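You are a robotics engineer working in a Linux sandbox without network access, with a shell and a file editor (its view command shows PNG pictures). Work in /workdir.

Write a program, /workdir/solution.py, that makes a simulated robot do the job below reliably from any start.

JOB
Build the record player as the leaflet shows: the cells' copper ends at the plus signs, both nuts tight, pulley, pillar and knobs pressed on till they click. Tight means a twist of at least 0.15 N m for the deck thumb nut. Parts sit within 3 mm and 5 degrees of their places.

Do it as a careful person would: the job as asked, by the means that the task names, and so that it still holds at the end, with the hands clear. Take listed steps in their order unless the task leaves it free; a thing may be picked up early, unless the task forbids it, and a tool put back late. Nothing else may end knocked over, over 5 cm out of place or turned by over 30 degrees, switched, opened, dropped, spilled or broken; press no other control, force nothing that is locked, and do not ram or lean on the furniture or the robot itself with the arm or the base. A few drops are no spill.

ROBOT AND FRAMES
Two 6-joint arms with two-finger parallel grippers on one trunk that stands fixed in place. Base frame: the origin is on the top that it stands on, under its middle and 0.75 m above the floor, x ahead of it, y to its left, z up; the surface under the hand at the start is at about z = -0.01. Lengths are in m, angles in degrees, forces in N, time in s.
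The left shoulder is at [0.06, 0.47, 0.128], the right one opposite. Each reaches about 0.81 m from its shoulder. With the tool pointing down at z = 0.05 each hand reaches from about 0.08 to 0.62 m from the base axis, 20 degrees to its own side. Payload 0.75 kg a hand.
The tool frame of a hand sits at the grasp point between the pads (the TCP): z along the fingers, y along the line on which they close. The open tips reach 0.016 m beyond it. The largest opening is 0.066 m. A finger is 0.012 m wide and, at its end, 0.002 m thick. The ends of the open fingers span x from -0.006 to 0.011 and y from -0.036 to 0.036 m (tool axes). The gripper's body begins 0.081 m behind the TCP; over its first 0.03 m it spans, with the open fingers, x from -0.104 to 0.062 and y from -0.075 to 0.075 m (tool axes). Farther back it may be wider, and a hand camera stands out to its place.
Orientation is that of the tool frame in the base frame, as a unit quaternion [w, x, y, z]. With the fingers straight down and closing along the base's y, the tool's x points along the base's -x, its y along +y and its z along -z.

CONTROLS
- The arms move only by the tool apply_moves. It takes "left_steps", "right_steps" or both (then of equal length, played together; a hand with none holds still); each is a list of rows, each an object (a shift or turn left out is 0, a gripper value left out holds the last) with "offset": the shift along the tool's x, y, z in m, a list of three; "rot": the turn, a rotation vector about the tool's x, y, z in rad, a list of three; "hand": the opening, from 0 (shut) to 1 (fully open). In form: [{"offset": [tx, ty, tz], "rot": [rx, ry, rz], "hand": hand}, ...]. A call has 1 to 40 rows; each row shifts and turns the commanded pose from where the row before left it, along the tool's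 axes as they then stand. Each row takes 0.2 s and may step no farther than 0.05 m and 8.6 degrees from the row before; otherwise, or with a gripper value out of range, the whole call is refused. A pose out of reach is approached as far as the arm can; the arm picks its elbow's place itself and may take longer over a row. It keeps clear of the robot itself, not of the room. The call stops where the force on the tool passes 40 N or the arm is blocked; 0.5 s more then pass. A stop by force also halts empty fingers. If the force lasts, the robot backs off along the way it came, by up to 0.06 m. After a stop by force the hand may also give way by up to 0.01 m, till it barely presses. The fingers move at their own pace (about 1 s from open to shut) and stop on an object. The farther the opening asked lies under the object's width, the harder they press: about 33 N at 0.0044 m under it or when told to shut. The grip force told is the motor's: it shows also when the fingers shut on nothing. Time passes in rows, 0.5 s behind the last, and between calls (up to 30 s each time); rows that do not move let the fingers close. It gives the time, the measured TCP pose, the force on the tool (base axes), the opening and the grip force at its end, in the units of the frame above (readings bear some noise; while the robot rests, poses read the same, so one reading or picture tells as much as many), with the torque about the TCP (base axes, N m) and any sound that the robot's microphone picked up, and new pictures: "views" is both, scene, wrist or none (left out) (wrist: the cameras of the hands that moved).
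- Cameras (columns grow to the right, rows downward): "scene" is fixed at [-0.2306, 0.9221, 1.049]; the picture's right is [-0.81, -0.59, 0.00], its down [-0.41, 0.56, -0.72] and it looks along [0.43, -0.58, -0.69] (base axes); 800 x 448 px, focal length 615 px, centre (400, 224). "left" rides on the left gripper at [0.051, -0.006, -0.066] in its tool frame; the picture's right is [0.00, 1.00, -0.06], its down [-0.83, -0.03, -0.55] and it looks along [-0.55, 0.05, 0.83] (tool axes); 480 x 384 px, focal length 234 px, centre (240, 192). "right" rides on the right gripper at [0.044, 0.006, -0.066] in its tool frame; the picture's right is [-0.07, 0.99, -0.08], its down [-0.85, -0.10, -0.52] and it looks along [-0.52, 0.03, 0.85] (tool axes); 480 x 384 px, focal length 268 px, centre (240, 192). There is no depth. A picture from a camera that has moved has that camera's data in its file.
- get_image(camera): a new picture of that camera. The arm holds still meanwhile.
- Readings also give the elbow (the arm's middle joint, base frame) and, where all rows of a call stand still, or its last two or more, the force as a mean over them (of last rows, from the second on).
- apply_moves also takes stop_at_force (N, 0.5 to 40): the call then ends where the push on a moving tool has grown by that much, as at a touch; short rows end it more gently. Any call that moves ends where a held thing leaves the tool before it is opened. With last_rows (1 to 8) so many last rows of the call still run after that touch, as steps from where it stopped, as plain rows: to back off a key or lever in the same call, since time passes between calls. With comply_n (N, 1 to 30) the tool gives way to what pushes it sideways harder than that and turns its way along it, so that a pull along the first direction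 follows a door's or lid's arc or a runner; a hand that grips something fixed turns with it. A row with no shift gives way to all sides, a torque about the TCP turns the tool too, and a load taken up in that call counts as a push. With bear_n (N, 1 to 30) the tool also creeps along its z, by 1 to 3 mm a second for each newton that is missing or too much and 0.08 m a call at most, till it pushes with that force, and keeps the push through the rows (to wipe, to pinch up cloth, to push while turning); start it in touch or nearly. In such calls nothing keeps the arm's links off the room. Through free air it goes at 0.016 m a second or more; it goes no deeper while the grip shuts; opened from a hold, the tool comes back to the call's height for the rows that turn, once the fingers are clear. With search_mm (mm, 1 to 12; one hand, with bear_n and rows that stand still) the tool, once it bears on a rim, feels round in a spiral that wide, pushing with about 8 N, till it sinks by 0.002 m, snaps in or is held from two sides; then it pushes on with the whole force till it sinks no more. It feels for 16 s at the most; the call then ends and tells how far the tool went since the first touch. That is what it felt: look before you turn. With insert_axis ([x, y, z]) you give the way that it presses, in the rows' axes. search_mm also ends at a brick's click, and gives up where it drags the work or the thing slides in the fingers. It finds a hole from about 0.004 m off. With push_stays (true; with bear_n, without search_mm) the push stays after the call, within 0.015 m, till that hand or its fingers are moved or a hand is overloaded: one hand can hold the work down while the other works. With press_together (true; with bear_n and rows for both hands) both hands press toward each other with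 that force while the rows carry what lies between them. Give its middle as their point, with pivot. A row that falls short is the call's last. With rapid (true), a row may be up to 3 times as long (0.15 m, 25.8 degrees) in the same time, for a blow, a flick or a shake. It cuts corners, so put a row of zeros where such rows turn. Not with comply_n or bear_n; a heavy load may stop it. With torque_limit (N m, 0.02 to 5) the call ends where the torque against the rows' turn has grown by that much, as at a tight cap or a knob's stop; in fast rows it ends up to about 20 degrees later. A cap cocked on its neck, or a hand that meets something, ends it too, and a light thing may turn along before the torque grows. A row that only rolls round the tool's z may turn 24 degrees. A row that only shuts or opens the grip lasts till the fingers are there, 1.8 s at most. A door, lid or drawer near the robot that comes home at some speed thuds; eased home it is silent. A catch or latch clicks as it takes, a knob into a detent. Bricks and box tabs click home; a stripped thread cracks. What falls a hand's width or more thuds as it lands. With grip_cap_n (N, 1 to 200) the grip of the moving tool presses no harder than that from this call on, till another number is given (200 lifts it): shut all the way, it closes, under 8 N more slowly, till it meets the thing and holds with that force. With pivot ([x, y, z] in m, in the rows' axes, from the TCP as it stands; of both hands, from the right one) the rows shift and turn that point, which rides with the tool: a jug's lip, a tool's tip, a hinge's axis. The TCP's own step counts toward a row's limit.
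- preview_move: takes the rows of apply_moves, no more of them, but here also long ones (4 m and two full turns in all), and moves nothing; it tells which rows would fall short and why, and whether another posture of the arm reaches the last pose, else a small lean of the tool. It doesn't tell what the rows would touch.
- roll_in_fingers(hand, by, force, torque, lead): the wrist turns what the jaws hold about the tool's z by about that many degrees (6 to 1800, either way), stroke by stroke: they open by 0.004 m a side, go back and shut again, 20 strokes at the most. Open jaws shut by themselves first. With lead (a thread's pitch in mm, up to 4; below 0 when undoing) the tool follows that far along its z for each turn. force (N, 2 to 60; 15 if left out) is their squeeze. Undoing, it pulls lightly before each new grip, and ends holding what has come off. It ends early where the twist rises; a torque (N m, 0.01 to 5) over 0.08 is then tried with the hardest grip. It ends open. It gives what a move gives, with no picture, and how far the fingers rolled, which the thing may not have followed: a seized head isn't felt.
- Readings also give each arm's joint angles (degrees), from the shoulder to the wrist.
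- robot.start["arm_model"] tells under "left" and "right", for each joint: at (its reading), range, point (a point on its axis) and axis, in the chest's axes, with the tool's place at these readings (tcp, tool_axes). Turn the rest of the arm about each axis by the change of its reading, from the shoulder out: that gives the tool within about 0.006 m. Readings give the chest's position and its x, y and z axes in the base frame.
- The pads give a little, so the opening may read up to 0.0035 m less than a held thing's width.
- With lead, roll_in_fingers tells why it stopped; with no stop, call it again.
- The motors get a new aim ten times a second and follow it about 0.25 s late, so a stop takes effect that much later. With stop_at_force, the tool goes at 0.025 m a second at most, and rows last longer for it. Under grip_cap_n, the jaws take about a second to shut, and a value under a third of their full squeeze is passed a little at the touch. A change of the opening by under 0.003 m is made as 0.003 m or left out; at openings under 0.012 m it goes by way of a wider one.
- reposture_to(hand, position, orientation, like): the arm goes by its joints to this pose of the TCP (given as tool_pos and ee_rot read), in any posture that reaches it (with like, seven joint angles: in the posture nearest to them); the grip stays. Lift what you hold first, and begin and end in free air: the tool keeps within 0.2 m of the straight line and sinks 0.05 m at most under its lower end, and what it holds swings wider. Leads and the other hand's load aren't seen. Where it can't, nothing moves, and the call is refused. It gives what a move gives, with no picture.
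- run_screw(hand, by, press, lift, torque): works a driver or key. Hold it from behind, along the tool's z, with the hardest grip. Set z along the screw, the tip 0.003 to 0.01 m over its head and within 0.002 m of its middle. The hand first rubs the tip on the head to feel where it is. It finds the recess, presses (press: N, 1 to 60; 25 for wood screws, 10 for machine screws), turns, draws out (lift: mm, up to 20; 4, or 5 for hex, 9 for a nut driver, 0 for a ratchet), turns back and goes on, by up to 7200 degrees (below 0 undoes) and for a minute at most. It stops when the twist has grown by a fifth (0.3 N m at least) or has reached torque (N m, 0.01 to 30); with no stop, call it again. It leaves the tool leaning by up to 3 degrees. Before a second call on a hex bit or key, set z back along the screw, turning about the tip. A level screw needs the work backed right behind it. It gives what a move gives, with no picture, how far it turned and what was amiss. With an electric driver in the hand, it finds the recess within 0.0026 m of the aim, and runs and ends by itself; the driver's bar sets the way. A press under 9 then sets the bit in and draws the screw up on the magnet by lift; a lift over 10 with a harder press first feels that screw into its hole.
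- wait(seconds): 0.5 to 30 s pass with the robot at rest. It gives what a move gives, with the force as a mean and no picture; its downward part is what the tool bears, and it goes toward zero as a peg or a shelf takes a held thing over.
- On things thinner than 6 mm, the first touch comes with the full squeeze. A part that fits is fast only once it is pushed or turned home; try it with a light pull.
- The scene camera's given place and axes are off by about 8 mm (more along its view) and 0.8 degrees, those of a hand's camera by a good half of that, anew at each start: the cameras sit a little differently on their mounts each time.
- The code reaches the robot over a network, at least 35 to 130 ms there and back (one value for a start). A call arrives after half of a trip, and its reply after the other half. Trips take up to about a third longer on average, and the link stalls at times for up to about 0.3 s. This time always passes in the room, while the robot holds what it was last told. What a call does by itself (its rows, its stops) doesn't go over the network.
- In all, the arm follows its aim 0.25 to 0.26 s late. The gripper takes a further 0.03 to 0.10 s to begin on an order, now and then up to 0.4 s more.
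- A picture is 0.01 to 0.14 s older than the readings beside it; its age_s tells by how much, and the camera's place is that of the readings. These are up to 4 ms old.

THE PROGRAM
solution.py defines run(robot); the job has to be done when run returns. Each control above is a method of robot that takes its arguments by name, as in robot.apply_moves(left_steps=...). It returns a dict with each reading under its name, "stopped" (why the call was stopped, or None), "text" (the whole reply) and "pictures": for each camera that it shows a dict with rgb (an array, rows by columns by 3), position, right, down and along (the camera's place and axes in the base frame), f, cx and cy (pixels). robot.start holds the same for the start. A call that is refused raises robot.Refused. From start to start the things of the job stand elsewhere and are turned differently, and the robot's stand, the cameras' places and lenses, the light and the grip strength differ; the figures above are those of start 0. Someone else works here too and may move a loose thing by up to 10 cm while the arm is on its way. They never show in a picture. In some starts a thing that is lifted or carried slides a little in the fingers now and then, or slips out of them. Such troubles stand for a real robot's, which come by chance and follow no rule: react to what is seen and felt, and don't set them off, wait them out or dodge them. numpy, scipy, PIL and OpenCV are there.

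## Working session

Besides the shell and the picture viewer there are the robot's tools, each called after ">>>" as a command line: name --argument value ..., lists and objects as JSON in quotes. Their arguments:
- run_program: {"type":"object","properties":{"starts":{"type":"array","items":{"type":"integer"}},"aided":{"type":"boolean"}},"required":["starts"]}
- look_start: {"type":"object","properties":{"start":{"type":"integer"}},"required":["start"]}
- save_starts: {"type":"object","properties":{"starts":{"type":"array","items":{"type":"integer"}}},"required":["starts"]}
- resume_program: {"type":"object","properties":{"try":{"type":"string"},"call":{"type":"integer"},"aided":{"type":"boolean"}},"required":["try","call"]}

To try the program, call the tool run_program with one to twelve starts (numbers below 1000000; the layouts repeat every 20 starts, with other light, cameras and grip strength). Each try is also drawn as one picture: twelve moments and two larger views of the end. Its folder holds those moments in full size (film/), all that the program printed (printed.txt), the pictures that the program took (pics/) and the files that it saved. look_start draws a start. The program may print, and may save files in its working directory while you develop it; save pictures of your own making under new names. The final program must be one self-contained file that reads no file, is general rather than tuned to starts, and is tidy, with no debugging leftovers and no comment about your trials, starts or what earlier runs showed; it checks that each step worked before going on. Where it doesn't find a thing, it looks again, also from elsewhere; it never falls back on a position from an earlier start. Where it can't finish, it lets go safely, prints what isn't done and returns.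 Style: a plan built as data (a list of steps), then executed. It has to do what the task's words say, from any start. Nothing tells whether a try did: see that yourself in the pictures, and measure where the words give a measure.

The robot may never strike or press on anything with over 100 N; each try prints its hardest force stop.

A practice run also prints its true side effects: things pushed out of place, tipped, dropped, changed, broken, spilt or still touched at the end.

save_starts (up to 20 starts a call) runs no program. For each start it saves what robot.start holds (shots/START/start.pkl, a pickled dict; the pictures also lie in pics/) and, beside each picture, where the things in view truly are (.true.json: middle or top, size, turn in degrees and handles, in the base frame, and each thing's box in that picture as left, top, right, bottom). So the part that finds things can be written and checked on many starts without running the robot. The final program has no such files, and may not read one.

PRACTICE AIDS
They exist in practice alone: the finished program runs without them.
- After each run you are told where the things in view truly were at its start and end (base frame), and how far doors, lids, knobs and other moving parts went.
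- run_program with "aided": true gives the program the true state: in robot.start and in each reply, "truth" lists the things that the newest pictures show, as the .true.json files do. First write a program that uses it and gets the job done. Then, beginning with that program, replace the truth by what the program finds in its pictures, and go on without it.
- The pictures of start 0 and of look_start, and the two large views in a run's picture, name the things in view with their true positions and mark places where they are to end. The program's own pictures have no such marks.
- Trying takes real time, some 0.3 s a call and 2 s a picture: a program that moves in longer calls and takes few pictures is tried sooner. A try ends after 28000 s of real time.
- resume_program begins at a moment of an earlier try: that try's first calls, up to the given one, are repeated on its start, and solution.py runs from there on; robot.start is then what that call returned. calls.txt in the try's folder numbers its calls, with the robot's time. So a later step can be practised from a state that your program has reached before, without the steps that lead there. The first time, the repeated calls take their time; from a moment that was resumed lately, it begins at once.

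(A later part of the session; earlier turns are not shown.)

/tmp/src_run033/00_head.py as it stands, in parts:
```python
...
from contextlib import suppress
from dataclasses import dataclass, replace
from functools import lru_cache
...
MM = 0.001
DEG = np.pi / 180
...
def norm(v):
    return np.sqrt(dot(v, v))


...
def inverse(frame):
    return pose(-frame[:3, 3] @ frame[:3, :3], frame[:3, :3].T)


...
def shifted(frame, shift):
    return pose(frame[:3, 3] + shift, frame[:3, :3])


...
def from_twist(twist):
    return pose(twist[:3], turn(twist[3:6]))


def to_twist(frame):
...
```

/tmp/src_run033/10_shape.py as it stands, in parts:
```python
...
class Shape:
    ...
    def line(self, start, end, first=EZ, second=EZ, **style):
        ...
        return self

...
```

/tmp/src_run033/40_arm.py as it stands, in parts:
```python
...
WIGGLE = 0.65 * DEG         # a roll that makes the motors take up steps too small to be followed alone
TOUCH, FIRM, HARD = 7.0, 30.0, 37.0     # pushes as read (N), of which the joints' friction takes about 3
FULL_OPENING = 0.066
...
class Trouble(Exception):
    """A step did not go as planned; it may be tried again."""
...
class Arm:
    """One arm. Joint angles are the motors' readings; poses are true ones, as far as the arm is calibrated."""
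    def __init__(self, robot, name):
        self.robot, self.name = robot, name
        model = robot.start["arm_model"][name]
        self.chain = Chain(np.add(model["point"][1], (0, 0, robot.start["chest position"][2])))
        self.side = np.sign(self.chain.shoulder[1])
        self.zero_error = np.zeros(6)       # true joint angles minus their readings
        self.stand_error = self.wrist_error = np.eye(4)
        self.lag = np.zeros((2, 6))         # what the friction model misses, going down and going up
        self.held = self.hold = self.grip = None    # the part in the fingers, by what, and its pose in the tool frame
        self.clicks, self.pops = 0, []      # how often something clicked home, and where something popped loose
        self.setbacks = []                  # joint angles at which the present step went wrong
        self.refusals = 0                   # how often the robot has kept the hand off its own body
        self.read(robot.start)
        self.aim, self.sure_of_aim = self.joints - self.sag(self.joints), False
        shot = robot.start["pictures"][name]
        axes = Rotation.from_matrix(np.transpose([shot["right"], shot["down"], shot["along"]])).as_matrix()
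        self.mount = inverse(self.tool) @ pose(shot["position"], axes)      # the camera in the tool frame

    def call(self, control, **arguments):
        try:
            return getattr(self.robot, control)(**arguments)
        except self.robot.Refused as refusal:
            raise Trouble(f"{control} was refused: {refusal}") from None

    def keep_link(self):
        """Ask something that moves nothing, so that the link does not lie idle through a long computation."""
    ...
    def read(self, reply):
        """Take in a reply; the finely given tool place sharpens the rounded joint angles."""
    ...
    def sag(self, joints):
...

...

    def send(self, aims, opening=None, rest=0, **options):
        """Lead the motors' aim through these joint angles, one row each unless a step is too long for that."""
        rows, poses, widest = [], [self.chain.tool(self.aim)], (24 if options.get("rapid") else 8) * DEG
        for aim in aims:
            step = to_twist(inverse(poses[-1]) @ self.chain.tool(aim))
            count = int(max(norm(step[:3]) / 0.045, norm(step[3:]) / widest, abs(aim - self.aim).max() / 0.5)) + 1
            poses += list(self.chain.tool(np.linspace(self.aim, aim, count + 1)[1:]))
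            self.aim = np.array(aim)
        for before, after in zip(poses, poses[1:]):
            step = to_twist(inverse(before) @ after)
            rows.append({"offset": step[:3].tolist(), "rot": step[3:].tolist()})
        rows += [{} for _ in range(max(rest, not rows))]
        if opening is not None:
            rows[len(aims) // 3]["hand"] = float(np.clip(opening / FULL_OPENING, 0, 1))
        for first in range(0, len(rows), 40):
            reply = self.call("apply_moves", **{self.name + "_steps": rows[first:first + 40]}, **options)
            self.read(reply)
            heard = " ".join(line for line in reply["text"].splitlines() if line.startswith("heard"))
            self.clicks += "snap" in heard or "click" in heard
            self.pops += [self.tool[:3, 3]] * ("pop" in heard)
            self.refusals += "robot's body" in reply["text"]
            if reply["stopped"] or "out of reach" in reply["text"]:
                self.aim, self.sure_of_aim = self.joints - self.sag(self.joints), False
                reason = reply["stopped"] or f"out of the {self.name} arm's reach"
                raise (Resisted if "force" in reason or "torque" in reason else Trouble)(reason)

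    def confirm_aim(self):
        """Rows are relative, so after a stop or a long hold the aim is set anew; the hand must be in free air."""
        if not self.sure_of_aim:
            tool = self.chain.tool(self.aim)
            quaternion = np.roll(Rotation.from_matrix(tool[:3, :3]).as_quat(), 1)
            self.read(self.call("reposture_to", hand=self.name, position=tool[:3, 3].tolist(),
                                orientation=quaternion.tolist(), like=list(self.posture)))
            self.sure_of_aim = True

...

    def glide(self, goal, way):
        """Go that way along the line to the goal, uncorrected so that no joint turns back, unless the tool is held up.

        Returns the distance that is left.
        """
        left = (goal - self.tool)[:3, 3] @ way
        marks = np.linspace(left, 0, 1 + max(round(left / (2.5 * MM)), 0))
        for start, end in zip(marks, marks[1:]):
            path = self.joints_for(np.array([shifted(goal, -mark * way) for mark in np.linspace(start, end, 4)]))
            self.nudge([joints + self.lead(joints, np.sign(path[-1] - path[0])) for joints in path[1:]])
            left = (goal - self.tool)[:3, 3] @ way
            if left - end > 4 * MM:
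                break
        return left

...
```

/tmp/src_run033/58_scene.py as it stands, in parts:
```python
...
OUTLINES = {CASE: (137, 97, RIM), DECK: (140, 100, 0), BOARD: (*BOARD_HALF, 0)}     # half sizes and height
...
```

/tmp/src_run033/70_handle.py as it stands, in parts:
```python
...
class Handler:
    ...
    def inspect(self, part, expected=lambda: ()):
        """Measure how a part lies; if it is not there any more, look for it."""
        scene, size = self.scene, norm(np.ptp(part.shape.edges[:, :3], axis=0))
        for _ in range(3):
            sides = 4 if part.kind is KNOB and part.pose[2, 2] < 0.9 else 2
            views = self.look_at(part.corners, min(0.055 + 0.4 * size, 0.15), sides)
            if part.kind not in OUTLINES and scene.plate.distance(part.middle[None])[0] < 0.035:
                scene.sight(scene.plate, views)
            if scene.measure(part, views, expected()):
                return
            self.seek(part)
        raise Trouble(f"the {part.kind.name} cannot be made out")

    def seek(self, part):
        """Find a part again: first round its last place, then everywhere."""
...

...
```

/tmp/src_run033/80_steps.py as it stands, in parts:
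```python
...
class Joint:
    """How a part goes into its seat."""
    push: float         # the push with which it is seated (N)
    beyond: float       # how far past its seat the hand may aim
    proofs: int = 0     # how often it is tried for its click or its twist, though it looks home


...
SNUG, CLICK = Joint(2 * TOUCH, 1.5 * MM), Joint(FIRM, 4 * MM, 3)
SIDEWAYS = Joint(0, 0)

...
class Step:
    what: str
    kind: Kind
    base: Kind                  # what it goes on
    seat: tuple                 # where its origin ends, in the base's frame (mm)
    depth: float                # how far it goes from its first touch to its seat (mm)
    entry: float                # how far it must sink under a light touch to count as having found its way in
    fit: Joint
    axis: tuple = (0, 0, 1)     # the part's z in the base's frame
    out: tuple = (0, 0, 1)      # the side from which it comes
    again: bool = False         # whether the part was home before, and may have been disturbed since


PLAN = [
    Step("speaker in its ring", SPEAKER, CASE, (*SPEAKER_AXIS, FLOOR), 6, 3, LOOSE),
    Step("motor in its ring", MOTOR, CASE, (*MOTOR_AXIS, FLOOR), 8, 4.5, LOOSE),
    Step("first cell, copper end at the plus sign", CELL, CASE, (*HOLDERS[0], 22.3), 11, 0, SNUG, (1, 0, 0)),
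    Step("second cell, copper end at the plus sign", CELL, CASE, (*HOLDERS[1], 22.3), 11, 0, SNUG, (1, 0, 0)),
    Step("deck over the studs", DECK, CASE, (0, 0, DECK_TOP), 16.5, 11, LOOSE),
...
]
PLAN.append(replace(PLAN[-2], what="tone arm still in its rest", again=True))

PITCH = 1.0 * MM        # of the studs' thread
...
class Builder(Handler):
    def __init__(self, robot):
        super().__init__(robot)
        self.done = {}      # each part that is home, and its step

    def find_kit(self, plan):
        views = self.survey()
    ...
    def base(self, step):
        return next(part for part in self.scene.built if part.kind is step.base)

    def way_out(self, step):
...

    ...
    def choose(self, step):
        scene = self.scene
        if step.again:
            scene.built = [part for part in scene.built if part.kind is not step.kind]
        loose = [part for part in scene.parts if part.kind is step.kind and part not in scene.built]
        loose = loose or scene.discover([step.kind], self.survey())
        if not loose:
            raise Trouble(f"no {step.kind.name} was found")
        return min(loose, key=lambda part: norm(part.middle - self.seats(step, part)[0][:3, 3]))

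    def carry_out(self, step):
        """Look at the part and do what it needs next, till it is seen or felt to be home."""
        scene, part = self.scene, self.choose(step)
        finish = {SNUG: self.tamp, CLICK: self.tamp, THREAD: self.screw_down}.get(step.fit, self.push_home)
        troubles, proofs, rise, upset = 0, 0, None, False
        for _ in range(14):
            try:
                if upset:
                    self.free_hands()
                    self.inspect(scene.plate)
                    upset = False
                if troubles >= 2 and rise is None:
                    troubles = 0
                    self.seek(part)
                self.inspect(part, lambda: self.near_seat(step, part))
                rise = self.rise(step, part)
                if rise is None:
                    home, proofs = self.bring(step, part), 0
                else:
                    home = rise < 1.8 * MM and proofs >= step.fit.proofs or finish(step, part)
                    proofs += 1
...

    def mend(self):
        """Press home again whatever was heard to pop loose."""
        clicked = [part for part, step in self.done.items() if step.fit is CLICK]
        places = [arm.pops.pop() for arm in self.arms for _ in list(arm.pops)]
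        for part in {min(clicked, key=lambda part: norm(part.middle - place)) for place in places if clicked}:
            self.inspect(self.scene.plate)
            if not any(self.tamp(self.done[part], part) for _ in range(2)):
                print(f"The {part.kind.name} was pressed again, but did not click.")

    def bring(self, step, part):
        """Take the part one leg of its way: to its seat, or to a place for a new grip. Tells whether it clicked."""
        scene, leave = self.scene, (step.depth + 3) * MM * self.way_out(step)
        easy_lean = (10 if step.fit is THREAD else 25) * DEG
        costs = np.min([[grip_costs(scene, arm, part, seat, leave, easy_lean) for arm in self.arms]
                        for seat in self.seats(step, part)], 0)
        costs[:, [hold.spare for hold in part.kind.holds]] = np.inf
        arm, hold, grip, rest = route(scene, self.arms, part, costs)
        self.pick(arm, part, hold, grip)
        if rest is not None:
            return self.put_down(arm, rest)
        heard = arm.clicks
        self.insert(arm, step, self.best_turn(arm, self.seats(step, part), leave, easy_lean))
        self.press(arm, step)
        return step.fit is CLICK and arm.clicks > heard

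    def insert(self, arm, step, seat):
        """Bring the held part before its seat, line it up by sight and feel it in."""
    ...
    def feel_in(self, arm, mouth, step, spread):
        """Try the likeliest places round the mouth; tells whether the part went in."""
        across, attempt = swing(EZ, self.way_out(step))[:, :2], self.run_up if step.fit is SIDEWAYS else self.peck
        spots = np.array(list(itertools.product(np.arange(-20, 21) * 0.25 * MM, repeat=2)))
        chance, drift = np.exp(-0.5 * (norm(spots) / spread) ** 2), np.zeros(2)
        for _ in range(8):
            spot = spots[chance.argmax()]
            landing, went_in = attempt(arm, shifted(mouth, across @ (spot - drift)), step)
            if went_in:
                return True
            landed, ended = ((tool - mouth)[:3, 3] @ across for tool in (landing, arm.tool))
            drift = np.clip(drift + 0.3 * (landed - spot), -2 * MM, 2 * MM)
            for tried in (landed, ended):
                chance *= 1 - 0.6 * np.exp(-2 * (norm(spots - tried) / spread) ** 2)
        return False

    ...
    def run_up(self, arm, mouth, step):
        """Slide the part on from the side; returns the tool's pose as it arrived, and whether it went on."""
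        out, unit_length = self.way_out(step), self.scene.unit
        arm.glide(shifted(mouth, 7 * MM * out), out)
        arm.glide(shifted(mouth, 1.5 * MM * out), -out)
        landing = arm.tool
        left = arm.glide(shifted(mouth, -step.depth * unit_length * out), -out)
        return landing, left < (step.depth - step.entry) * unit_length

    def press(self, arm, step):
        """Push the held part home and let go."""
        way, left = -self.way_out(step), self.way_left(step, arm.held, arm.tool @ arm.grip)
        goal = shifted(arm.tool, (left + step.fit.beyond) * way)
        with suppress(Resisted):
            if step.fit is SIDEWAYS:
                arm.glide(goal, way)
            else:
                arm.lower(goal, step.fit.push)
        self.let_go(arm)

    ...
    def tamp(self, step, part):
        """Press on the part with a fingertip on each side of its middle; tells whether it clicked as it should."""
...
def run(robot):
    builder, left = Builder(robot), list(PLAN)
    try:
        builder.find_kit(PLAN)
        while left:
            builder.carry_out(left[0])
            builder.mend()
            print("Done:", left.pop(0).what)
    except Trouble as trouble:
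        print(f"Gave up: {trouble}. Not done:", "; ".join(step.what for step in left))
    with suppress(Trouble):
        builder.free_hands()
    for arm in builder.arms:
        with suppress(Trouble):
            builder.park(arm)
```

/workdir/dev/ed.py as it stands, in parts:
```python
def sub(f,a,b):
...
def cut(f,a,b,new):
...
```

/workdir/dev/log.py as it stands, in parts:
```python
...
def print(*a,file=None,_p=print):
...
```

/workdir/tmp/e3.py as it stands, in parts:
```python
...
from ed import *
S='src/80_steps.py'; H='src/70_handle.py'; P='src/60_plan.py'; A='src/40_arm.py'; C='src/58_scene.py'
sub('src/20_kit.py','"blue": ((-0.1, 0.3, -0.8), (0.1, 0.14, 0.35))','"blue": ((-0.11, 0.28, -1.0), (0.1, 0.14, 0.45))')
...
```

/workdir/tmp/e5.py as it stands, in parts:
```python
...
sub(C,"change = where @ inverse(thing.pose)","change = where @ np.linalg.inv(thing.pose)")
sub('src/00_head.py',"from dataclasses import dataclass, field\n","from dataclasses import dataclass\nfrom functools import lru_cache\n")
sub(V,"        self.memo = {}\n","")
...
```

```bash
cd /workdir && cat > dev/cw.sh <<'E'
for s in "$@"; do echo "== $s"; awk '/^STEP 14/{f=1} /^STEP 15/{f=0} f' runs/${s%/*}_start${s#*/}/out.txt | awk '/sight tone arm/{g=1} g' | grep -v 'sight\|grip moved\|follow' | awk '/^      c/{printf "%s ", $0; next} {print ""; print}' | sed 's/      c //g; s/\] 0 /]/g' | grep -v '^$' | cut -c1-${W:-1300} | head -${N:-6}; done
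E
bash dev/cw.sh 033/63 033/79 033/77 033/78 033/64 033/76; N=3 bash dev/cw.sh 033/61 033/69 033/75; grep -c "heard: pop" runs/02[5-9]_start*/out.txt | grep -v ':0'
```

```text
== 033/63
[4.1 0.0 1.0]1 [6.3 -0.3 1.5]2 [2.3 0.4 -2.8]-2 [1.9 1.5 -2.5]-2 [-0.4 1.1 -2.3]-2 [-0.6 2.6 -2.0]-3 [-0.7 3.5 -2.3]-2 [1.0 -0.7 1.1]0 [4.4 0.9 0.8]0 [7.0 1.3 1.3]-0 [3.0 0.9 -2.9]-3 [1.2 1.2 -2.2]-2 [-0.6 1.4 -2.8]-2 [-0.8 3.5 -2.0]-3 [-0.9 4.3 -1.9]-2 [1.9 0.5 2.5]-0 [4.1 1.7 2.5]-0 [6.6 1.8 2.4]0 [4.2 1.5 -0.7]-2 [0.2 0.1 -0.9]-3 [-0.8 2.1 -2.1]-2 [-1.1 4.6 -1.1]-2 [2.1 0.2 3.0]-0 [4.3 1.8 3.4]-0 [6.2 1.5 4.7]0 [3.1 1.9 -0.6]-2 [0.2 0.5 -1.0]-2 [-0.9 1.3 -0.4]-4 [-6.3 0.6 -0.4]-2 [-9.6 -0.0 -0.4]-2 [-10.1 0.0 -0.4]-2 [-12.7 -0.7 -0.7]-2 [-15.1 -0.8 -0.5]-2 [-16.0 -1.0 -0.3]-3 
  IN pecks 4 at [-16.0 -1.0 -0.3] lean 50
   TEXT heard: pop
[-17.0 0.7 2.0]-2 [-17.3 0.3 2.1]-1 
  measure counterweight  0.60 moved [0.6 -2.4 -2.2] tilt 89 pic 175
  rise 1.2
== 033/79
[1.7 1.1 -0.7]0 [3.4 0.9 0.2]-2 [5.4 0.4 -0.1]-1 [1.1 2.5 -0.4]1 [-0.9 2.8 -0.6]0 [-2.2 1.3 0.3]0 [-2.3 0.6 0.7]0 
   TEXT heard: pop
[-9.0 3.4 2.9]2 [-10.6 2.4 2.7]1 [-13.9 2.8 2.8]1 [-15.5 3.5 3.0]0 [-17.7 2.6 2.7]1 
  IN pecks 1 at [-17.7 2.6 2.7] lean 13
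[-17.5 2.0 2.7]-1 
  measure counterweight  0.50 moved [0.1 -0.5 -0.7] tilt 91 pic 186
== 033/77
[4.4 2.7 0.5]-2 [7.1 2.7 0.4]-3 [5.0 2.6 -1.6]1 [1.3 1.8 -1.4]0 [-1.0 1.3 -2.1]1 [-1.2 0.9 -1.8]-1 [-1.4 0.5 -1.5]-1 [0.5 1.3 1.0]-3 [4.4 1.4 1.0]-2 [6.9 2.2 0.9]-2 [4.6 1.0 -0.9]1 [2.3 0.8 -0.9]1 [0.3 0.3 -2.0]-0 [-1.1 0.2 -2.1]-2 [-3.5 -0.7 -1.0]-2 [-6.7 -0.4 -0.8]-2 [-8.8 -0.6 -0.6]1 [-11.7 -0.8 -0.7]1 [-13.2 -1.1 -0.7]1 [-15.8 -1.5 -0.9]1 
  IN pecks 2 at [-15.8 -1.5 -0.9] lean 15
[-15.7 -1.3 -0.9]1 [-14.9 -1.0 -0.6]1 
  measure counterweight  0.64 moved [1.7 0.7 -0.9] tilt 90 pic 167
  rise 4.1
  truth counterweight [106.6 81.5 75.5] tilt 4 yaw -82.0 case [0.415, -0.014] -83.0
== 033/78
[-6.6 -1.2 0.8]-1 [-4.3 -1.3 -0.1]-2 [-1.4 -0.9 -0.8]-1 [0.1 -0.7 0.3]-1 [0.4 -1.3 0.1]-1 [0.5 -1.4 0.1]-0 [-1.3 -0.1 0.4]-1 [-4.9 1.2 0.7]-2 [-6.1 -0.9 0.6]0 [-4.6 -1.3 -0.6]-2 [-2.1 -0.6 -0.6]-0 [-1.2 -0.1 -0.9]0 [0.0 -0.1 -0.5]-1 [0.3 -0.7 -0.7]1 [-2.1 1.1 1.0]-0 [-4.5 0.4 0.9]-1 [-6.7 0.4 1.5]-1 [-4.5 -0.6 0.1]-1 [-2.6 -0.6 0.6]-2 [-0.5 0.3 -0.0]-1 [0.6 -0.0 -0.1]-0 [4.8 0.8 0.4]-0 [6.5 1.7 0.6]-2 [9.2 1.8 0.5]0 [10.2 2.5 0.7]-2 [13.6 3.6 0.5]-1 [16.7 3.4 0.6]1 
  IN pecks 3 at [16.7 3.4 0.6] lean 1
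[16.1 3.1 1.5]-2 
  measure counterweight  0.81 moved [0.2 0.0 -0.9] tilt 89 pic 198
  rise -0.4
  truth counterweight [106.7 78.5 75.1] tilt 23 yaw 104.0 case [0.459, -0.015] 103.0
== 033/64
[5.4 1.1 0.6]-2 [6.4 0.9 0.0]-2 [3.9 1.1 -1.4]0 [1.7 0.5 -1.6]0 [-0.7 0.2 -1.1]-0 [-1.0 -1.0 -1.5]0 [-1.1 -2.0 -0.9]-2 [1.5 0.1 1.2]-1 [4.5 0.3 1.2]-2 [7.3 0.7 1.8]1 [4.9 0.6 -0.1]1 [2.5 0.7 -0.9]-1 [0.1 0.4 -0.3]-0 [-1.3 0.2 -1.0]1 [-4.6 0.4 -0.5]0 [-7.7 0.1 -0.2]1 [-10.2 0.3 -0.2]0 [-11.8 0.4 -0.5]0 [-15.0 0.1 -0.2]0 [-17.3 0.3 -0.3]1 
  IN pecks 2 at [-17.3 0.3 -0.3] lean 12
[-17.3 0.6 -0.8]0 
  measure counterweight  0.63 moved [0.7 1.0 -1.3] tilt 90 pic 180
  rise 0.9
  truth counterweight [106.8 78.5 75.0] tilt 11 yaw -94.0 case [0.425, 0.005] -94.0
== 033/76
[5.2 -1.2 -0.7]-0 [3.5 -1.0 -0.2]0 [1.8 -0.5 0.4]0 [0.0 -0.4 -0.1]-0 [-1.8 -0.6 0.1]-1 [-2.0 -0.7 0.2]-2 [-2.1 -0.7 0.4]-0 [-0.4 0.1 -0.3]-2 [1.7 -0.1 -0.1]-2 [3.9 -0.4 -0.3]-1 [5.9 -0.9 0.0]-3 [3.6 -0.9 -0.8]-1 [2.0 -0.6 -0.3]-0 [0.3 -0.2 0.0]-0 [-1.7 -0.1 0.5]0 [-4.9 0.7 -0.1]0 [-7.1 1.3 -0.6]0 [-9.8 1.7 -0.2]0 [-11.9 2.8 0.0]0 [-14.3 3.1 -0.2]-0 [-17.1 3.5 -0.4]0 
  IN pecks 2 at [-17.1 3.5 -0.4] lean 5
[-17.9 3.7 -0.3]-3 
  measure counterweight  0.57 moved [-0.1 0.5 -0.8] tilt 89 pic 177
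  rise 0.7
  truth counterweight [109.2 76.7 75.5] tilt 21 yaw 74.0 case [0.4, 0.005] -104.0
== 033/61
[7.4 -0.7 -1.4]-1 [5.3 -2.0 -2.1]-0 [2.9 -1.4 -0.9]-0 [1.4 -1.2 -0.7]-0 [-0.5 -1.2 -0.6]-2 [-2.5 0.6 -0.6]-1 [-5.7 1.2 -1.4]-1 [-8.9 1.5 -1.2]-0 [-10.8 2.4 -1.1]-1 [-14.0 3.0 -0.7]-0 [-16.3 3.1 -0.5]-1 
  IN pecks 1 at [-16.3 3.1 -0.5] lean 2
[-16.2 3.0 -0.5]1 
== 033/69
[4.4 -0.5 0.2]-3 [5.2 -1.4 0.2]-2 [3.5 -0.1 -0.4]-0 [1.6 -0.4 -0.3]-1 [-0.0 0.0 0.3]-1 [-1.5 0.2 0.2]0 [-4.2 1.2 0.9]1 [-7.4 1.9 0.7]1 [-9.5 2.2 0.7]1 [-12.2 2.8 0.9]1 [-13.6 3.4 1.0]2 [-16.8 4.1 1.0]0 
  IN pecks 1 at [-16.8 4.1 1.0] lean 2
[-17.1 3.6 0.9]-1 
== 033/75
[5.2 0.0 1.3]-2 [7.1 0.5 2.1]-2 [4.9 -0.8 -0.5]1 [2.1 -1.1 0.2]-2 [0.2 -1.1 -0.7]-1 [-1.9 -0.7 0.7]-0 [-5.5 -0.1 -0.1]0 [-7.8 -0.8 -0.0]-0 [-10.3 -1.3 0.1]-0 [-13.3 -0.5 -0.0]1 [-15.4 0.6 0.2]-0 [-16.8 0.6 -0.1]-0 
  IN pecks 1 at [-16.8 0.6 -0.1] lean 15
[-17.5 0.1 -0.2]-1 
runs/025_start23/out.txt:1
runs/025_start24/out.txt:1
runs/025_start26/out.txt:1
runs/025_start31/out.txt:1
runs/029_start57/out.txt:1
```

View /workdir/runs/033_start71/film.png

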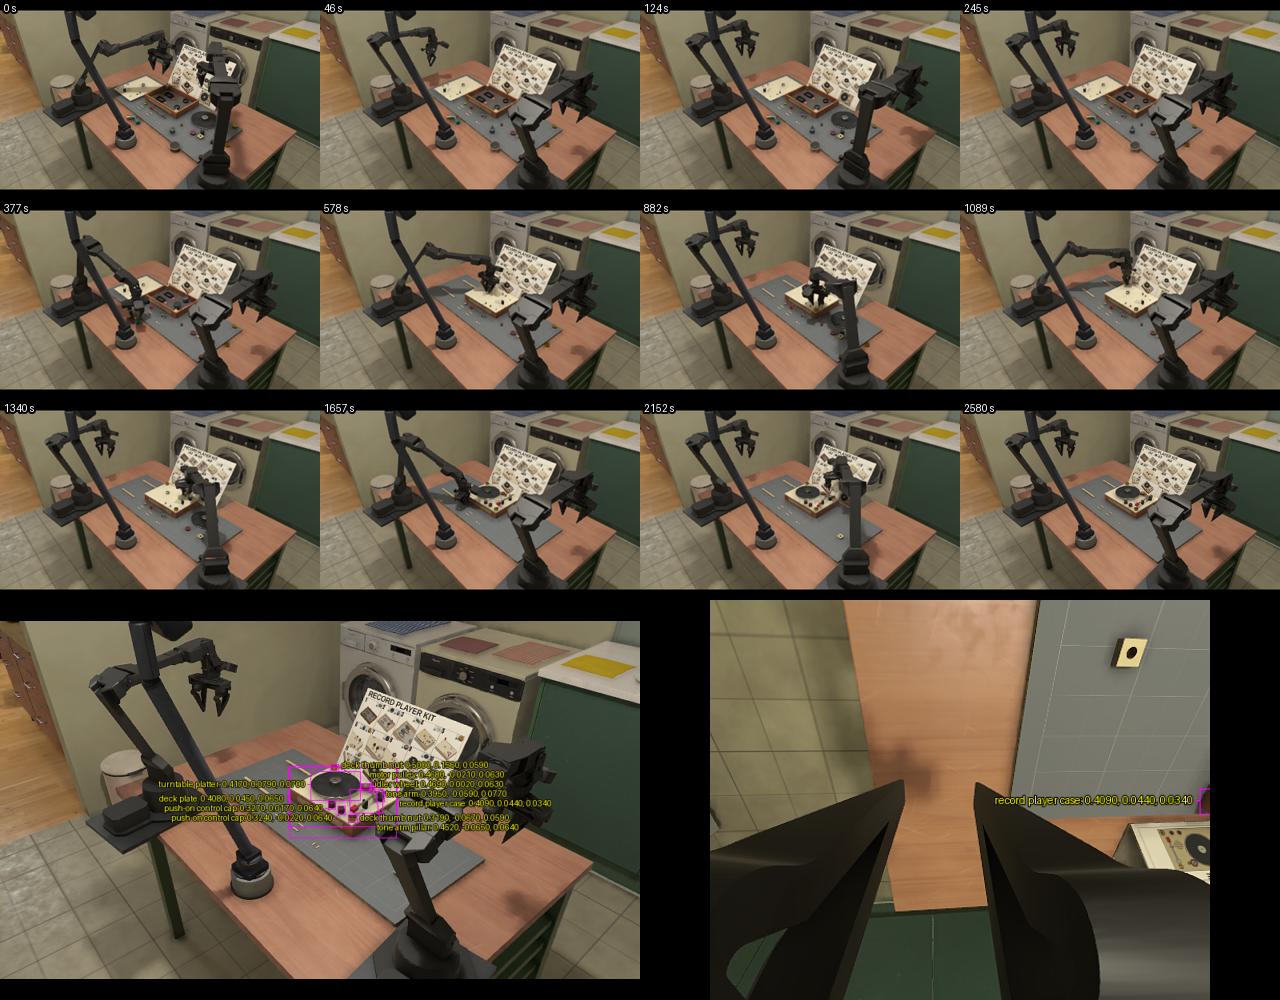

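```bash
cd /workdir && python3 - <<'E'
import sys; sys.path.insert(0,'dev')
from ed import *
f='src/80_steps.py'
sub(f,'''PLAN.append(replace(PLAN[-2], what="tone arm still in its rest", again=True))
''','')
sub('src/00_head.py','from dataclasses import dataclass, replace','from dataclasses import dataclass')
sub(f,'''    again: bool = False         # whether the part was home before, and may have been disturbed since
''','')
sub(f,'''        if step.again:
            scene.built = [part for part in scene.built if part.kind is not step.kind]
''','')
sub(f,'''    push: float         # the push with which it is seated (N)''','''    push: float         # the downward push with which it is seated (N)''')
sub(f,'SIDEWAYS = Joint(0, 0)','SIDEWAYS = Joint(TOUCH / 2, 1 * MM)')
sub(f,'''        self.done = {}      # each part that is home, and its step
''','''        self.done = {}          # each part that is home, and its step
        self.jostled = set()    # those of them that may have been pushed askew since
''')
sub(f,'''for part in self.scene.built if part.kind is step.base)''','''for part in self.scene.parts if part.kind is step.base)''')
sub(f,'''                    upset = False
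                if troubles''','''                    upset = False
                self.mend()
                if troubles''')
cut(f,'    def mend(self):','    def bring(','''    def mend(self):
        """Press home again whatever was heard to pop loose, and see to what was jostled."""
        clicked = [part for part, step in self.done.items() if step.fit is CLICK]
        for arm in self.arms:
            for part in {min(clicked, key=lambda part: norm(part.middle - place)) for place in arm.pops if clicked}:
                self.inspect(self.scene.plate)
                if not any(self.tamp(self.done[part], part) for _ in range(2)):
                    print(f"The {part.kind.name} was pressed again, but did not click.")
            arm.pops.clear()
        while self.jostled:
            part = self.jostled.pop()
            self.scene.built = [other for other in self.scene.built if other is not part]
            self.carry_out(self.done[part])

''')
sub(f,'''        for _ in range(8):
            spot = spots[chance.argmax()]''','''        for count in range(8):
            spot = spots[chance.argmax()]''')
sub(f,'drift + 0.3 * (landed - spot), -2 * MM, 2 * MM)','drift + (landed - spot) / (2 + count / 2), -3 * MM, 3 * MM)')
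cut(f,'''        out, unit_length = self.way_out(step), self.scene.unit''','''    def press(''','''        out, margin = self.way_out(step), 3 * MM
        self.jostled.add(self.base(step))
        arm.glide(shifted(mouth, 7 * MM * out), out)
        arm.glide(shifted(mouth, 1.5 * MM * out), -out)
        landing = arm.tool
        return landing, arm.glide(shifted(mouth, -(step.entry * MM + margin) * out), -out) < margin

''')
sub(f,'''                arm.glide(goal, way)
''','''                self.jostled.add(self.base(step))
                arm.glide(goal, way, step.fit.push)
''')
sub(f,'''            builder.mend()
''','')
f='src/70_handle.py'
sub(f,'''                return
            self.seek(part)
        raise''','''                return
            last = part.middle
            self.seek(part)
            if part.kind in OUTLINES and norm(part.middle - last) < 3 * MM:
                return
        raise''')
f='src/40_arm.py'
sub(f,'''TOUCH, FIRM, HARD''','''ROW_GRAIN = np.repeat((0.1 * MM, 0.01 * DEG), 3)        # to which the robot rounds a row's shift and turn
TOUCH, FIRM, HARD''')
sub(f,'''        self.read(robot.start)
        self.aim, self.sure_of_aim = self.joints - self.sag(self.joints), False
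''','''        self.read(robot.start)
        self.guess_aim()
''')
sub(f,'''        try:
            return getattr(self.robot, control)(**arguments)
        except self.robot.Refused as refusal:
            raise Trouble(f"{control} was refused: {refusal}") from None
''','''        """Use one of the robot's controls, and note what it heard and met."""
        try:
            reply = getattr(self.robot, control)(**arguments)
        except self.robot.Refused as refusal:
            raise Trouble(f"{control} was refused: {refusal}") from None
        heard = " ".join(line for line in reply["text"].splitlines() if line.startswith("heard"))
        self.clicks += "snap" in heard or "click" in heard
        self.pops += [self.tool[:3, 3]] * ("pop" in heard)
        self.refusals += "robot's body" in reply["text"]
        return reply
''')
cut(f,'''    def send(self''','''    def confirm_aim''','''    def row_to(self, tool):
        """The row that takes the commanded pose to this one; what rounding leaves over goes into the next row."""
        step = np.rint(to_twist(inverse(self.command) @ tool) / ROW_GRAIN) * ROW_GRAIN
        self.command = self.command @ from_twist(step)
        return {"offset": step[:3].tolist(), "rot": step[3:].tolist()}

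    def send(self, aims, opening=None, rest=0, **options):
        """Lead the motors' aim through these joint angles, one row each unless a step is too long for that."""
        rows, widest = [], (24 if options.get("rapid") else 8) * DEG
        for aim in aims:
            step = to_twist(inverse(self.command) @ self.chain.tool(aim))
            count = int(max(norm(step[:3]) / 0.045, norm(step[3:]) / widest, abs(aim - self.aim).max() / 0.5)) + 1
            rows += [self.row_to(tool) for tool in self.chain.tool(np.linspace(self.aim, aim, count + 1)[1:])]
            self.aim = np.array(aim)
        rows += [{} for _ in range(max(rest, not rows))]
        if opening is not None:
            rows[len(aims) // 3]["hand"] = float(np.clip(opening / FULL_OPENING, 0, 1))
        for first in range(0, len(rows), 40):
            reply = self.call("apply_moves", **{self.name + "_steps": rows[first:first + 40]}, **options)
            self.read(reply)
            if reply["stopped"] or "out of reach" in reply["text"]:
                self.guess_aim()
                reason = reply["stopped"] or f"out of the {self.name} arm's reach"
                raise (Resisted if "force" in reason or "torque" in reason else Trouble)(reason)

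    def guess_aim(self):
        """At the start and after a stop, the motors aim to hold the arm about where it is."""
        self.aim, self.sure_of_aim = self.joints - self.sag(self.joints), False
        self.command = self.chain.tool(self.aim)

''')
sub(f,'''        """Rows are relative, so after a stop or a long hold the aim is set anew; the hand must be in free air."""
        if not self.sure_of_aim:
            tool = self.chain.tool(self.aim)
            quaternion = np.roll(Rotation.from_matrix(tool[:3, :3]).as_quat(), 1)
            self.read(self.call("reposture_to", hand=self.name, position=tool[:3, 3].tolist(),''','''        """Rows are relative, so an aim that is in doubt is set anew; the hand must be in free air."""
        if not self.sure_of_aim:
            quaternion = np.roll(Rotation.from_matrix(self.command[:3, :3]).as_quat(), 1)
            self.read(self.call("reposture_to", hand=self.name, position=self.command[:3, 3].tolist(),''')
sub(f,'    def glide(self, goal, way):','    def glide(self, goal, way, push=0.0):')
sub(f,'np.sign(path[-1] - path[0])) for joints in path[1:]])','np.sign(path[-1] - path[0])) for joints in path[1:]], push)')
E
grep -n "self.tool\b" src/40_arm.py | head -3
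for s in 69 78 79; do python3 dev/brief.py 033 $s; done
```

```text
116:        self.mount = inverse(self.tool) @ pose(shot["position"], axes)      # the camera in the tool frame
126:        self.pops += [self.tool[:3, 3]] * ("pop" in heard)
154:        return -self.torque @ self.tool[:3, 2]
[69] 1:the held thing left the tool,!stopped in row 11 (right hand): the held thing left the tool; the comm,FAIL motor 0.11#49,seek True [-124.5 -7.4 -20.0]#53,pickr37,moto 0.35 mv1 t0#60 | 4:p3 | 5:p7,T.05,T.07,T.29,T.27 | 6:FAIL nut 0.00#107,seek True [-52.2 12.0 -0.0]#111,T.08,T.10,T.12,T.11,T.10,T.26,T.28 | 8:p7 | 15:END 1387 t 1964.3 cpu 216
[78] 0:spea 0.40 mv0 t58#37,put | 2:cell 0.71 mv0 t72#55 | 3:put,!the cell is not where it was,FAIL cell 0.12#74,seek True [-12.7 36.9 -0.4]#78 | 4:pickl45 | 5:T.04,T.04,T.05,T.26,T.30 | 6:T.06,T.03,T.25 | 8:NOTIN,p5 | 9:put,pickr45 | 10:put | 14:put,p3 | 15:END 1362 t 2169.2 cpu 256
[79] 1:FAIL motor 0.18#44,seek True [34.7 -89.1 -0.3]#48 | 5:T.04,T.03,T.08,T.27,T.32 | 6:T.07,T.05,T.05,T.29,T.28 | 7:pill 0.31 mv1 t82#124,put,pickr45 | 8:NOTIN,NOTIN,p4,noclick,pickr21,NOTIN,p4 | 9:knob 0.37 mv0 t0#146 | 10:knob 0.33 mv0 t0#151 | 14:put,heard: pop,heard: snap | 15:END 1608 t 2354.0 cpu 206
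```

```bash
cd /workdir && cat dev/lg.sh; cat > dev/pk.py <<'E'
import sys,re
for a in sys.argv[2:]:
    r,s=a.split('/'); L=open(f'/workdir/runs/{r}_start{s}/out.txt').read().split('STEP ')
    for blk in [b for b in L if b.startswith(sys.argv[1]+' ')]:
        print('==',a); prev=None; low=[]
        for l in blk.splitlines():
            m=re.match(r'      c \[(\S+) (\S+) (\S+)\]',l)
            if m:
                p=tuple(map(float,m.groups()))
                if prev and p[2]>prev[2]+0.8 and falling: low.append('(%.1f %.1f %.1f)'%prev)
                falling=not prev or p[2]<=prev[2]+0.3; prev=p
            else:
                if low: print('    lows',*low); low=[]
                prev=None; print(l[:140])
E
python3 dev/pk.py 8 033/79 033/78 033/69
```

```text
#!/bin/bash
# lg.sh run/start step [maxlines] [width]
r=${1%/*}; s=${1#*/}
sed -n "/^STEP $2 /,/^STEP $(($2+1)) /p" /workdir/runs/${r}_start$s/out.txt | awk '/^      [cn]/{printf "%s; ", substr($0,9); next}{print}' | head -${3:-40} | cut -c1-${4:-700}
== 033/79
8 pulley pressed on call 1020 t 1473.4 real 2895
  measure pulley  0.71 moved [0.2 0.3 0.6] tilt 0 pic 133
    follow [0.1 0.0 -0.2] 0.13 pic 134
  picked right lean 21 off [0.6 0.0 -0.6] w 12.6/13.8 32N
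    grip moved [0.3 -0.3 -0.0] [-0.3 -0.1 0.1] pic 135
    sight deck 0.66 [-0.4 -0.6 0.8]
    sight motor 0.40 [-1.4 0.7 -0.0]
    grip moved [0.1 -0.1 0.0] [-0.1 0.3 0.0] pic 136
    sight deck 0.76 [-0.1 -0.3 0.0]
    sight motor 0.26 [-0.1 -0.1 -0.0]
    lows (1.0 1.4 -1.2) (1.9 1.4 -1.2) (2.0 1.8 -1.3) (-1.0 0.6 -1.4) (1.3 0.6 -1.3) (-0.5 -0.0 -0.1) (1.1 -3.1 -0.9)
  NOT IN pecks 8 at [2.1 1.1 -1.5] lean 21
    grip moved [-0.1 -0.1 0.0] [-0.1 0.3 0.0] pic 137
    sight deck 0.73 [-0.1 0.1 -0.3]
    sight motor 0.33 [-0.7 -0.4 -0.0]
    lows (1.8 0.9 -0.8) (0.8 1.0 -1.1) (1.9 1.9 -1.0) (0.3 1.2 -1.1) (-1.3 1.6 -1.3) (-2.7 -3.6 0.5) (0.6 0.5 -1.2) (-0.0 -2.5 0.2) (0.9 0.1 -1.2) (1.5 -2.7 1.1)
  NOT IN pecks 8 at [2.8 -0.9 -1.3] lean 22
    grip moved [-0.0 -0.0 0.0] [-0.0 0.2 0.0] pic 138
    sight deck 0.74 [-0.1 0.3 -0.1]
    sight motor 0.30 [-0.1 -0.1 -0.0]
    lows (1.9 -2.7 0.1) (2.0 0.8 -0.9) (1.5 1.9 -1.2) (1.6 3.0 -1.0)
  IN pecks 4 at [-3.4 1.9 -3.7] lean 22
  bore 30.0  went 10.5 left -1.3 F 15
    sight deck 0.70 [0.6 0.7 -0.2]
  measure pulley  0.77 moved [-0.0 0.6 1.3] tilt 0 pic 140
    follow [0.1 -0.0 -0.0] 0.12 pic 141
  picked right lean 21 off [1.2 -0.0 0.4] w 12.3/13.8 33N
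    grip moved [-0.0 -0.3 -0.1] [-0.3 0.0 0.1] pic 142
    sight deck 0.67 [-0.1 -0.9 0.4]
    sight motor 0.32 [-0.8 -0.9 -0.0]
    grip moved [0.0 -0.1 0.0] [-0.1 0.1 0.1] pic 143
    sight deck 0.70 [-0.0 -0.0 0.2]
    sight motor 0.39 [0.8 0.9 0.0]
    lows (2.4 1.0 -1.5) (2.4 1.4 -1.4) (0.7 1.1 -1.7) (-0.3 -0.0 -1.6) (2.0 2.0 -1.6) (-0.3 1.1 -1.8) (1.8 1.2 -1.7)
  NOT IN pecks 8 at [1.5 1.0 -1.7] lean 21
    grip moved [0.1 -0.0 -0.0] [-0.1 0.1 0.0] pic 144
    sight deck 0.70 [-0.1 0.1 -0.4]
    sight motor 0.37 [0.1 0.2 0.0]
    lows (1.2 2.1 -1.2) (1.5 2.3 -1.4) (2.7 1.8 -1.5)
  IN pecks 4 at [2.2 0.3 -6.7] lean 21
   TEXT heard: snap
  bore 30.0 click went 2.5 left 3.7 F 18
>> Done: pulley pressed on
== 033/78
8 pulley pressed on call 949 t 1468.0 real 2794
  measure pulley  0.72 moved [-0.2 -0.1 0.5] tilt 0 pic 140
    follow [-0.1 -0.5 0.1] 0.15 pic 141
  picked right lean 14 off [-1.1 0.0 -0.3] w 12.5/13.8 26N
    grip moved [0.1 0.1 0.0] [0.0 0.1 -0.0] pic 142
    sight deck 0.68 [-0.3 -0.2 -0.1]
    sight motor 0.37 [0.8 -0.7 -0.0]
    grip moved [0.0 0.0 -0.0] [-0.0 0.2 0.0] pic 143
    sight deck 0.63 [-0.2 0.4 -0.2]
    sight motor 0.25 [-0.0 -0.0 -0.0]
    lows (3.2 3.0 -1.2) (-0.6 3.1 -1.3) (3.7 3.0 -1.2) (2.2 3.8 -1.5) (2.0 4.1 -1.3) (2.7 2.3 -1.3)
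  NOT IN pecks 8 at [0.8 2.9 -1.3] lean 14
    grip moved [-0.5 0.0 -0.0] [-0.0 0.3 0.0] pic 144
    sight deck 0.60 [0.2 0.2 0.0]
    sight motor 0.40 [-0.3 -0.8 -0.0]
    lows (2.7 2.9 -1.0) (2.0 2.4 -1.4) (2.1 3.1 -1.2) (3.6 2.1 -1.2)
  IN pecks 5 at [-1.4 2.4 -5.0] lean 14
   TEXT heard: snap
  bore 30.0 click went 5.1 left 2.8 F 16
>> Done: pulley pressed on
== 033/69
8 pulley pressed on call 1115 t 1511.8 real 3159
  measure pulley  0.76 moved [-0.5 -0.7 0.6] tilt 0 pic 141
    follow [0.0 -0.1 0.0] 0.26 pic 142
  picked right lean 0 off [0.2 -0.0 -0.4] w 11.5/13.3 28N
    grip moved [0.0 -0.0 0.0] [0.0 0.0 -0.0] pic 143
    sight deck 0.69 [0.8 0.1 -0.1]
    sight motor 0.47 [0.2 1.2 0.0]
    grip moved [0.0 -0.0 -0.0] [0.0 0.1 -0.0] pic 144
    sight deck 0.68 [-0.5 0.3 0.3]
    sight motor 0.46 [0.2 0.5 0.0]
    lows (-0.4 0.1 0.1) (0.9 1.2 -0.5) (-0.2 -0.3 -0.3) (0.3 2.8 -0.3) (1.9 1.2 -0.2) (-1.4 0.9 -0.4) (0.1 1.1 -0.2)
  IN pecks 7 at [-0.0 -0.5 -4.7] lean 0
   TEXT heard: snap
  bore 30.0 click went 4.1 left 3.7 F 19
>> Done: pulley pressed on
```

```bash
cd /workdir && bash dev/lg.sh 033/78 8 40 2600 | grep '^\[' | sed 's/\] 0 /]/g'; bash dev/lg.sh 033/79 8 40 1500 | grep '^\[' | sed 's/\] 0 /]/g' | sed -n '1p;3p'; python3 dev/show.py 3 420 033/78:143 033/78:144 033/79:136 033/79:137 033/79:143 033/79:140
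```

```text
[-0.1 0.2 1.4]0; [-0.8 0.4 -0.1]3; [-0.3 1.0 -0.2]11; [-0.5 1.2 -0.3]-1; [-0.2 2.0 -0.4] +2 3; [-0.0 2.2 -0.4] +3 5; [-0.2 2.1 -0.5] +2 6; [-0.1 2.3 -0.5] +2 9; [-2.0 -2.5 -0.1]-3; [1.5 0.7 3.0]-1; [0.7 -0.4 -0.5]1; [1.7 1.2 -0.3]12; [1.2 2.1 -0.6]-1; [2.8 3.1 -0.7] +2 2; [2.9 3.1 -0.7] +2 5; [2.9 3.0 -0.7] +2 6; [3.2 3.0 -1.2] +2 9; [-0.9 -1.0 0.2]-1; [0.5 0.4 3.1]-2; [-0.9 1.2 -0.8]4; [-0.2 2.2 -0.8]10; [-0.8 2.9 -1.2]-1; [-0.5 3.3 -1.1] +2 4; [-0.7 3.0 -1.3] +2 4; [-0.7 3.1 -1.3] +2 7; [-0.6 3.1 -1.3] +2 8; [-0.8 -2.4 1.0]-1; [1.1 -0.0 2.8]-2; [-1.5 -0.6 -0.7]1; [1.7 1.4 -1.1]0; [2.1 2.3 -0.9]0; [2.5 2.7 -0.8] +2 4; [2.3 2.0 -1.1] +3 4; [3.2 2.6 -1.3] +2 6; [3.7 3.0 -1.2] +2 11; [-0.3 -2.7 0.4]0; [2.0 0.6 3.5]-2; [1.3 -0.9 -0.9]1; [0.6 0.9 -1.0]2; [1.7 2.5 -1.1]-0; [1.6 3.4 -1.4] +2 2; [2.2 3.8 -1.5] +2 8; [-1.2 -0.9 0.2]1; [0.7 0.5 1.8]-2; [0.2 -0.8 -0.6]2; [0.9 2.0 -1.1]0; [1.3 2.9 -1.0]-0; [1.8 4.3 -1.1] +2 6; [1.7 3.9 -1.3] +2 6; [1.7 3.9 -1.3] +2 6; [2.0 4.1 -1.3] +2 10; [-0.9 0.4 -0.2]2; [1.1 1.4 3.3]-1; [1.3 0.1 -1.2]0; [1.8 0.7 -1.1]7; [2.2 2.1 -1.3]0; [2.2 2.0 -1.2] +2 3; [2.5 2.1 -1.3] +3 5; [2.7 2.3 -1.3] +2 8; [0.5 -0.7 -0.4]-0; [0.7 1.3 5.9]-2; [-0.1 0.5 1.8]0; [0.0 0.2 -0.8]6; [0.0 1.4 -1.1]2; [0.6 1.9 -1.2]-0; [0.8 2.9 -1.2] +2 2; [0.7 2.9 -1.2] +2 6; [0.7 2.8 -1.3] +2 7; [0.8 2.9 -1.3] +2 10;   NOT IN pecks 8 at [0.8 2.9 -1.3] lean 14
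[-0.3 -0.1 1.0]-1; [0.1 0.4 -0.8]6; [0.9 0.8 -0.6]11; [2.7 2.7 -0.4]1; [2.4 2.9 -1.0] +2 3; [2.7 2.9 -1.0] +3 9; [-1.3 -1.9 0.5]-1; [-0.4 -0.2 1.1]-3; [-1.9 0.1 -0.3]-0; [-0.1 0.6 -0.6]2; [0.8 1.4 -0.2]2; [0.8 1.6 -1.1] +2 2; [1.7 2.4 -1.0]2; [1.6 2.2 -1.2] +2 4; [2.0 3.2 -0.9] +3 6; [2.0 2.4 -1.4] +2 9; [-0.6 -0.3 1.1]-0; [0.0 -0.4 -0.8]0; [0.9 0.4 -0.5]6; [1.0 0.6 -0.4]1; [1.1 1.5 -0.9] +2 4; [1.8 2.4 -1.2] +2 7; [2.1 3.1 -1.2] +2 12; [1.6 -0.9 2.1]-4; [2.1 -0.6 -0.9]0; [3.1 1.0 -1.0]9; [3.2 1.4 -0.9]1; [3.6 2.3 -1.1] +2 5; [3.6 2.1 -1.2] +2 8; [-2.6 0.2 1.0]-2; [-0.4 1.6 1.0]-2; [-1.6 1.1 -0.2]0; [-1.0 2.0 -0.9]10; [-1.4 2.4 -5.0]-2;   IN pecks 5 at [-1.4 2.4 -5.0] lean 14
[-1.3 3.4 -7.5]5; [-0.5 4.1 -7.2]1; [-0.3 4.2 -7.2] +2 4; [0.1 4.2 -7.6] +4 9; [-0.6 3.3 -8.3] +7 10;    TEXT heard: snap
[-0.6 3.1 -10.1] +7 16;   bore 30.0 click went 5.1 left 2.8 F 16
[-0.4 3.5 -9.6]4; >> Done: pulley pressed on
[0.4 -0.0 0.6]0; [1.6 -0.4 0.5]2; [1.1 0.3 -1.1]7; [0.9 0.7 -1.1]-0; [1.1 0.7 -1.1] +2 3; [1.2 0.8 -1.1] +3 4; [1.4 1.0 -1.4] +2 7; [1.4 1.0 -1.4] +2 8; [-0.2 0.1 -1.0]-0; [0.2 0.1 2.8]-4; [-1.0 0.6 -1.3]-1; [-0.6 0.7 -1.4]3; [0.6 1.0 -1.1]0; [0.5 0.9 -1.1] +2 3; [1.1 1.3 -1.1] +3 5; [0.9 1.2 -1.2] +2 6; [1.0 1.4 -1.2] +2 10; [-0.2 0.6 2.0]-2; [0.3 -1.0 -0.9]-0; [0.8 0.6 -1.1]5; [1.4 1.1 -1.2]1; [2.1 0.9 -1.3] +2 3; [2.1 0.9 -1.3] +3 6; [2.2 0.8 -1.4] +2 7; [2.1 0.8 -1.4] +2 8; [-0.5 1.0 -0.8]-1; [0.7 0.4 2.6]-4; [0.2 0.3 -1.0]-0; [1.1 1.1 -0.9]9; [2.1 1.3 -0.9]0; [1.8 1.4 -1.1] +2 1; [1.8 1.3 -1.2] +2 3; [1.8 1.3 -1.2] +3 5; [1.9 1.4 -1.2] +2 7; [-0.5 -0.6 -0.3]-1; [-0.3 0.2 2.5]-3; [-0.5 0.1 -0.1]1; [0.6 0.0 -1.0]6; [0.7 1.2 -1.1]-1; [2.2 2.2 -1.1] +2 4; [1.8 1.8 -1.2] +2 5; [1.8 1.8 -1.3] +2 6; [2.0 1.8 -1.3] +2 8; [-0.6 -2.5 -0.2]-1; [0.0 -0.4 4.0]-1; [-0.7 0.6 -1.1]6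; [-1.3 0.0 -1.1]1; [-1.4 0.1 -1.2]-0; [-0.9 0.5 -1.2] +2 2; [-1.0 0.6 -1.4] +2 3; [-1.0 0.6 -1.4] +3 6; [-1.0 0.6 -1.4] +2 8; [0.3 -1.7 0.5]-4; [0.3 -1.1 3.7]-3; [-1.3 -1.0 -1.4]3; [0.6 -0.2 -1.4]-0; [1.1 0.6 -1.3]-1; [1.3 0.6 -1.3] +2 1; [1.3 0.7 -1.3] +2 4; [1.2 0.6 -1.2] +3 5; [1.3 0.6 -1.3] +2 8; [2.8 1.3 6.2]0; [-0.5 -0.0 -0.1]0; [2.3 -2.1 3.8]-2; [1.1 -3.1 -0.9]0; [-0.4 -1.5 0.3]-4; [0.3 -0.9 3.5]-2; [-0.5 0.0 1.1]3; [0.0 -0.0 -1.3]2; [1.1 -0.2 -1.3]1; [1.6 0.5 -1.2] +2 2; [2.1 
[1.9 -2.7 0.1]3; [2.3 -1.5 4.5]-1; [0.7 -0.5 2.4]0; [0.6 -1.0 -0.3]4; [1.7 -0.1 -0.9]8; [2.0 0.9 -0.8]-0; [1.9 0.9 -0.9] +2 2; [1.9 0.8 -0.9] +2 2; [1.9 0.9 -0.9] +2 5; [2.0 0.8 -0.9] +2 8; [0.8 -1.4 2.1]-0; [1.2 0.5 4.9]1; [-0.5 -0.2 1.4]1; [-0.8 -0.4 1.0]-2; [0.9 1.4 -1.0]8; [1.2 1.7 -1.1]-0; [1.2 1.7 -1.1] +2 3; [1.3 1.8 -1.1] +3 3; [1.4 2.0 -1.2] +3 7; [1.5 1.9 -1.2] +2 8; [-0.4 0.3 1.4]-1; [-0.1 1.0 -0.2]-0; [1.1 1.9 -1.0]8; [0.7 2.1 -1.0]-1; [0.8 2.3 -0.9] +2 1; [1.6 3.0 -1.0] +2 6; [1.7 2.9 -1.0] +2 6; [1.6 3.0 -1.0] +2 8; [-1.9 -1.3 1.1]-1; [-0.6 0.2 4.3]-2; [-1.3 1.6 2.5]3; [-3.9 1.9 -1.3]5; [-3.4 1.9 -3.7]4;   IN pecks 4 at [-3.4 1.9 -3.7] lean 22
```

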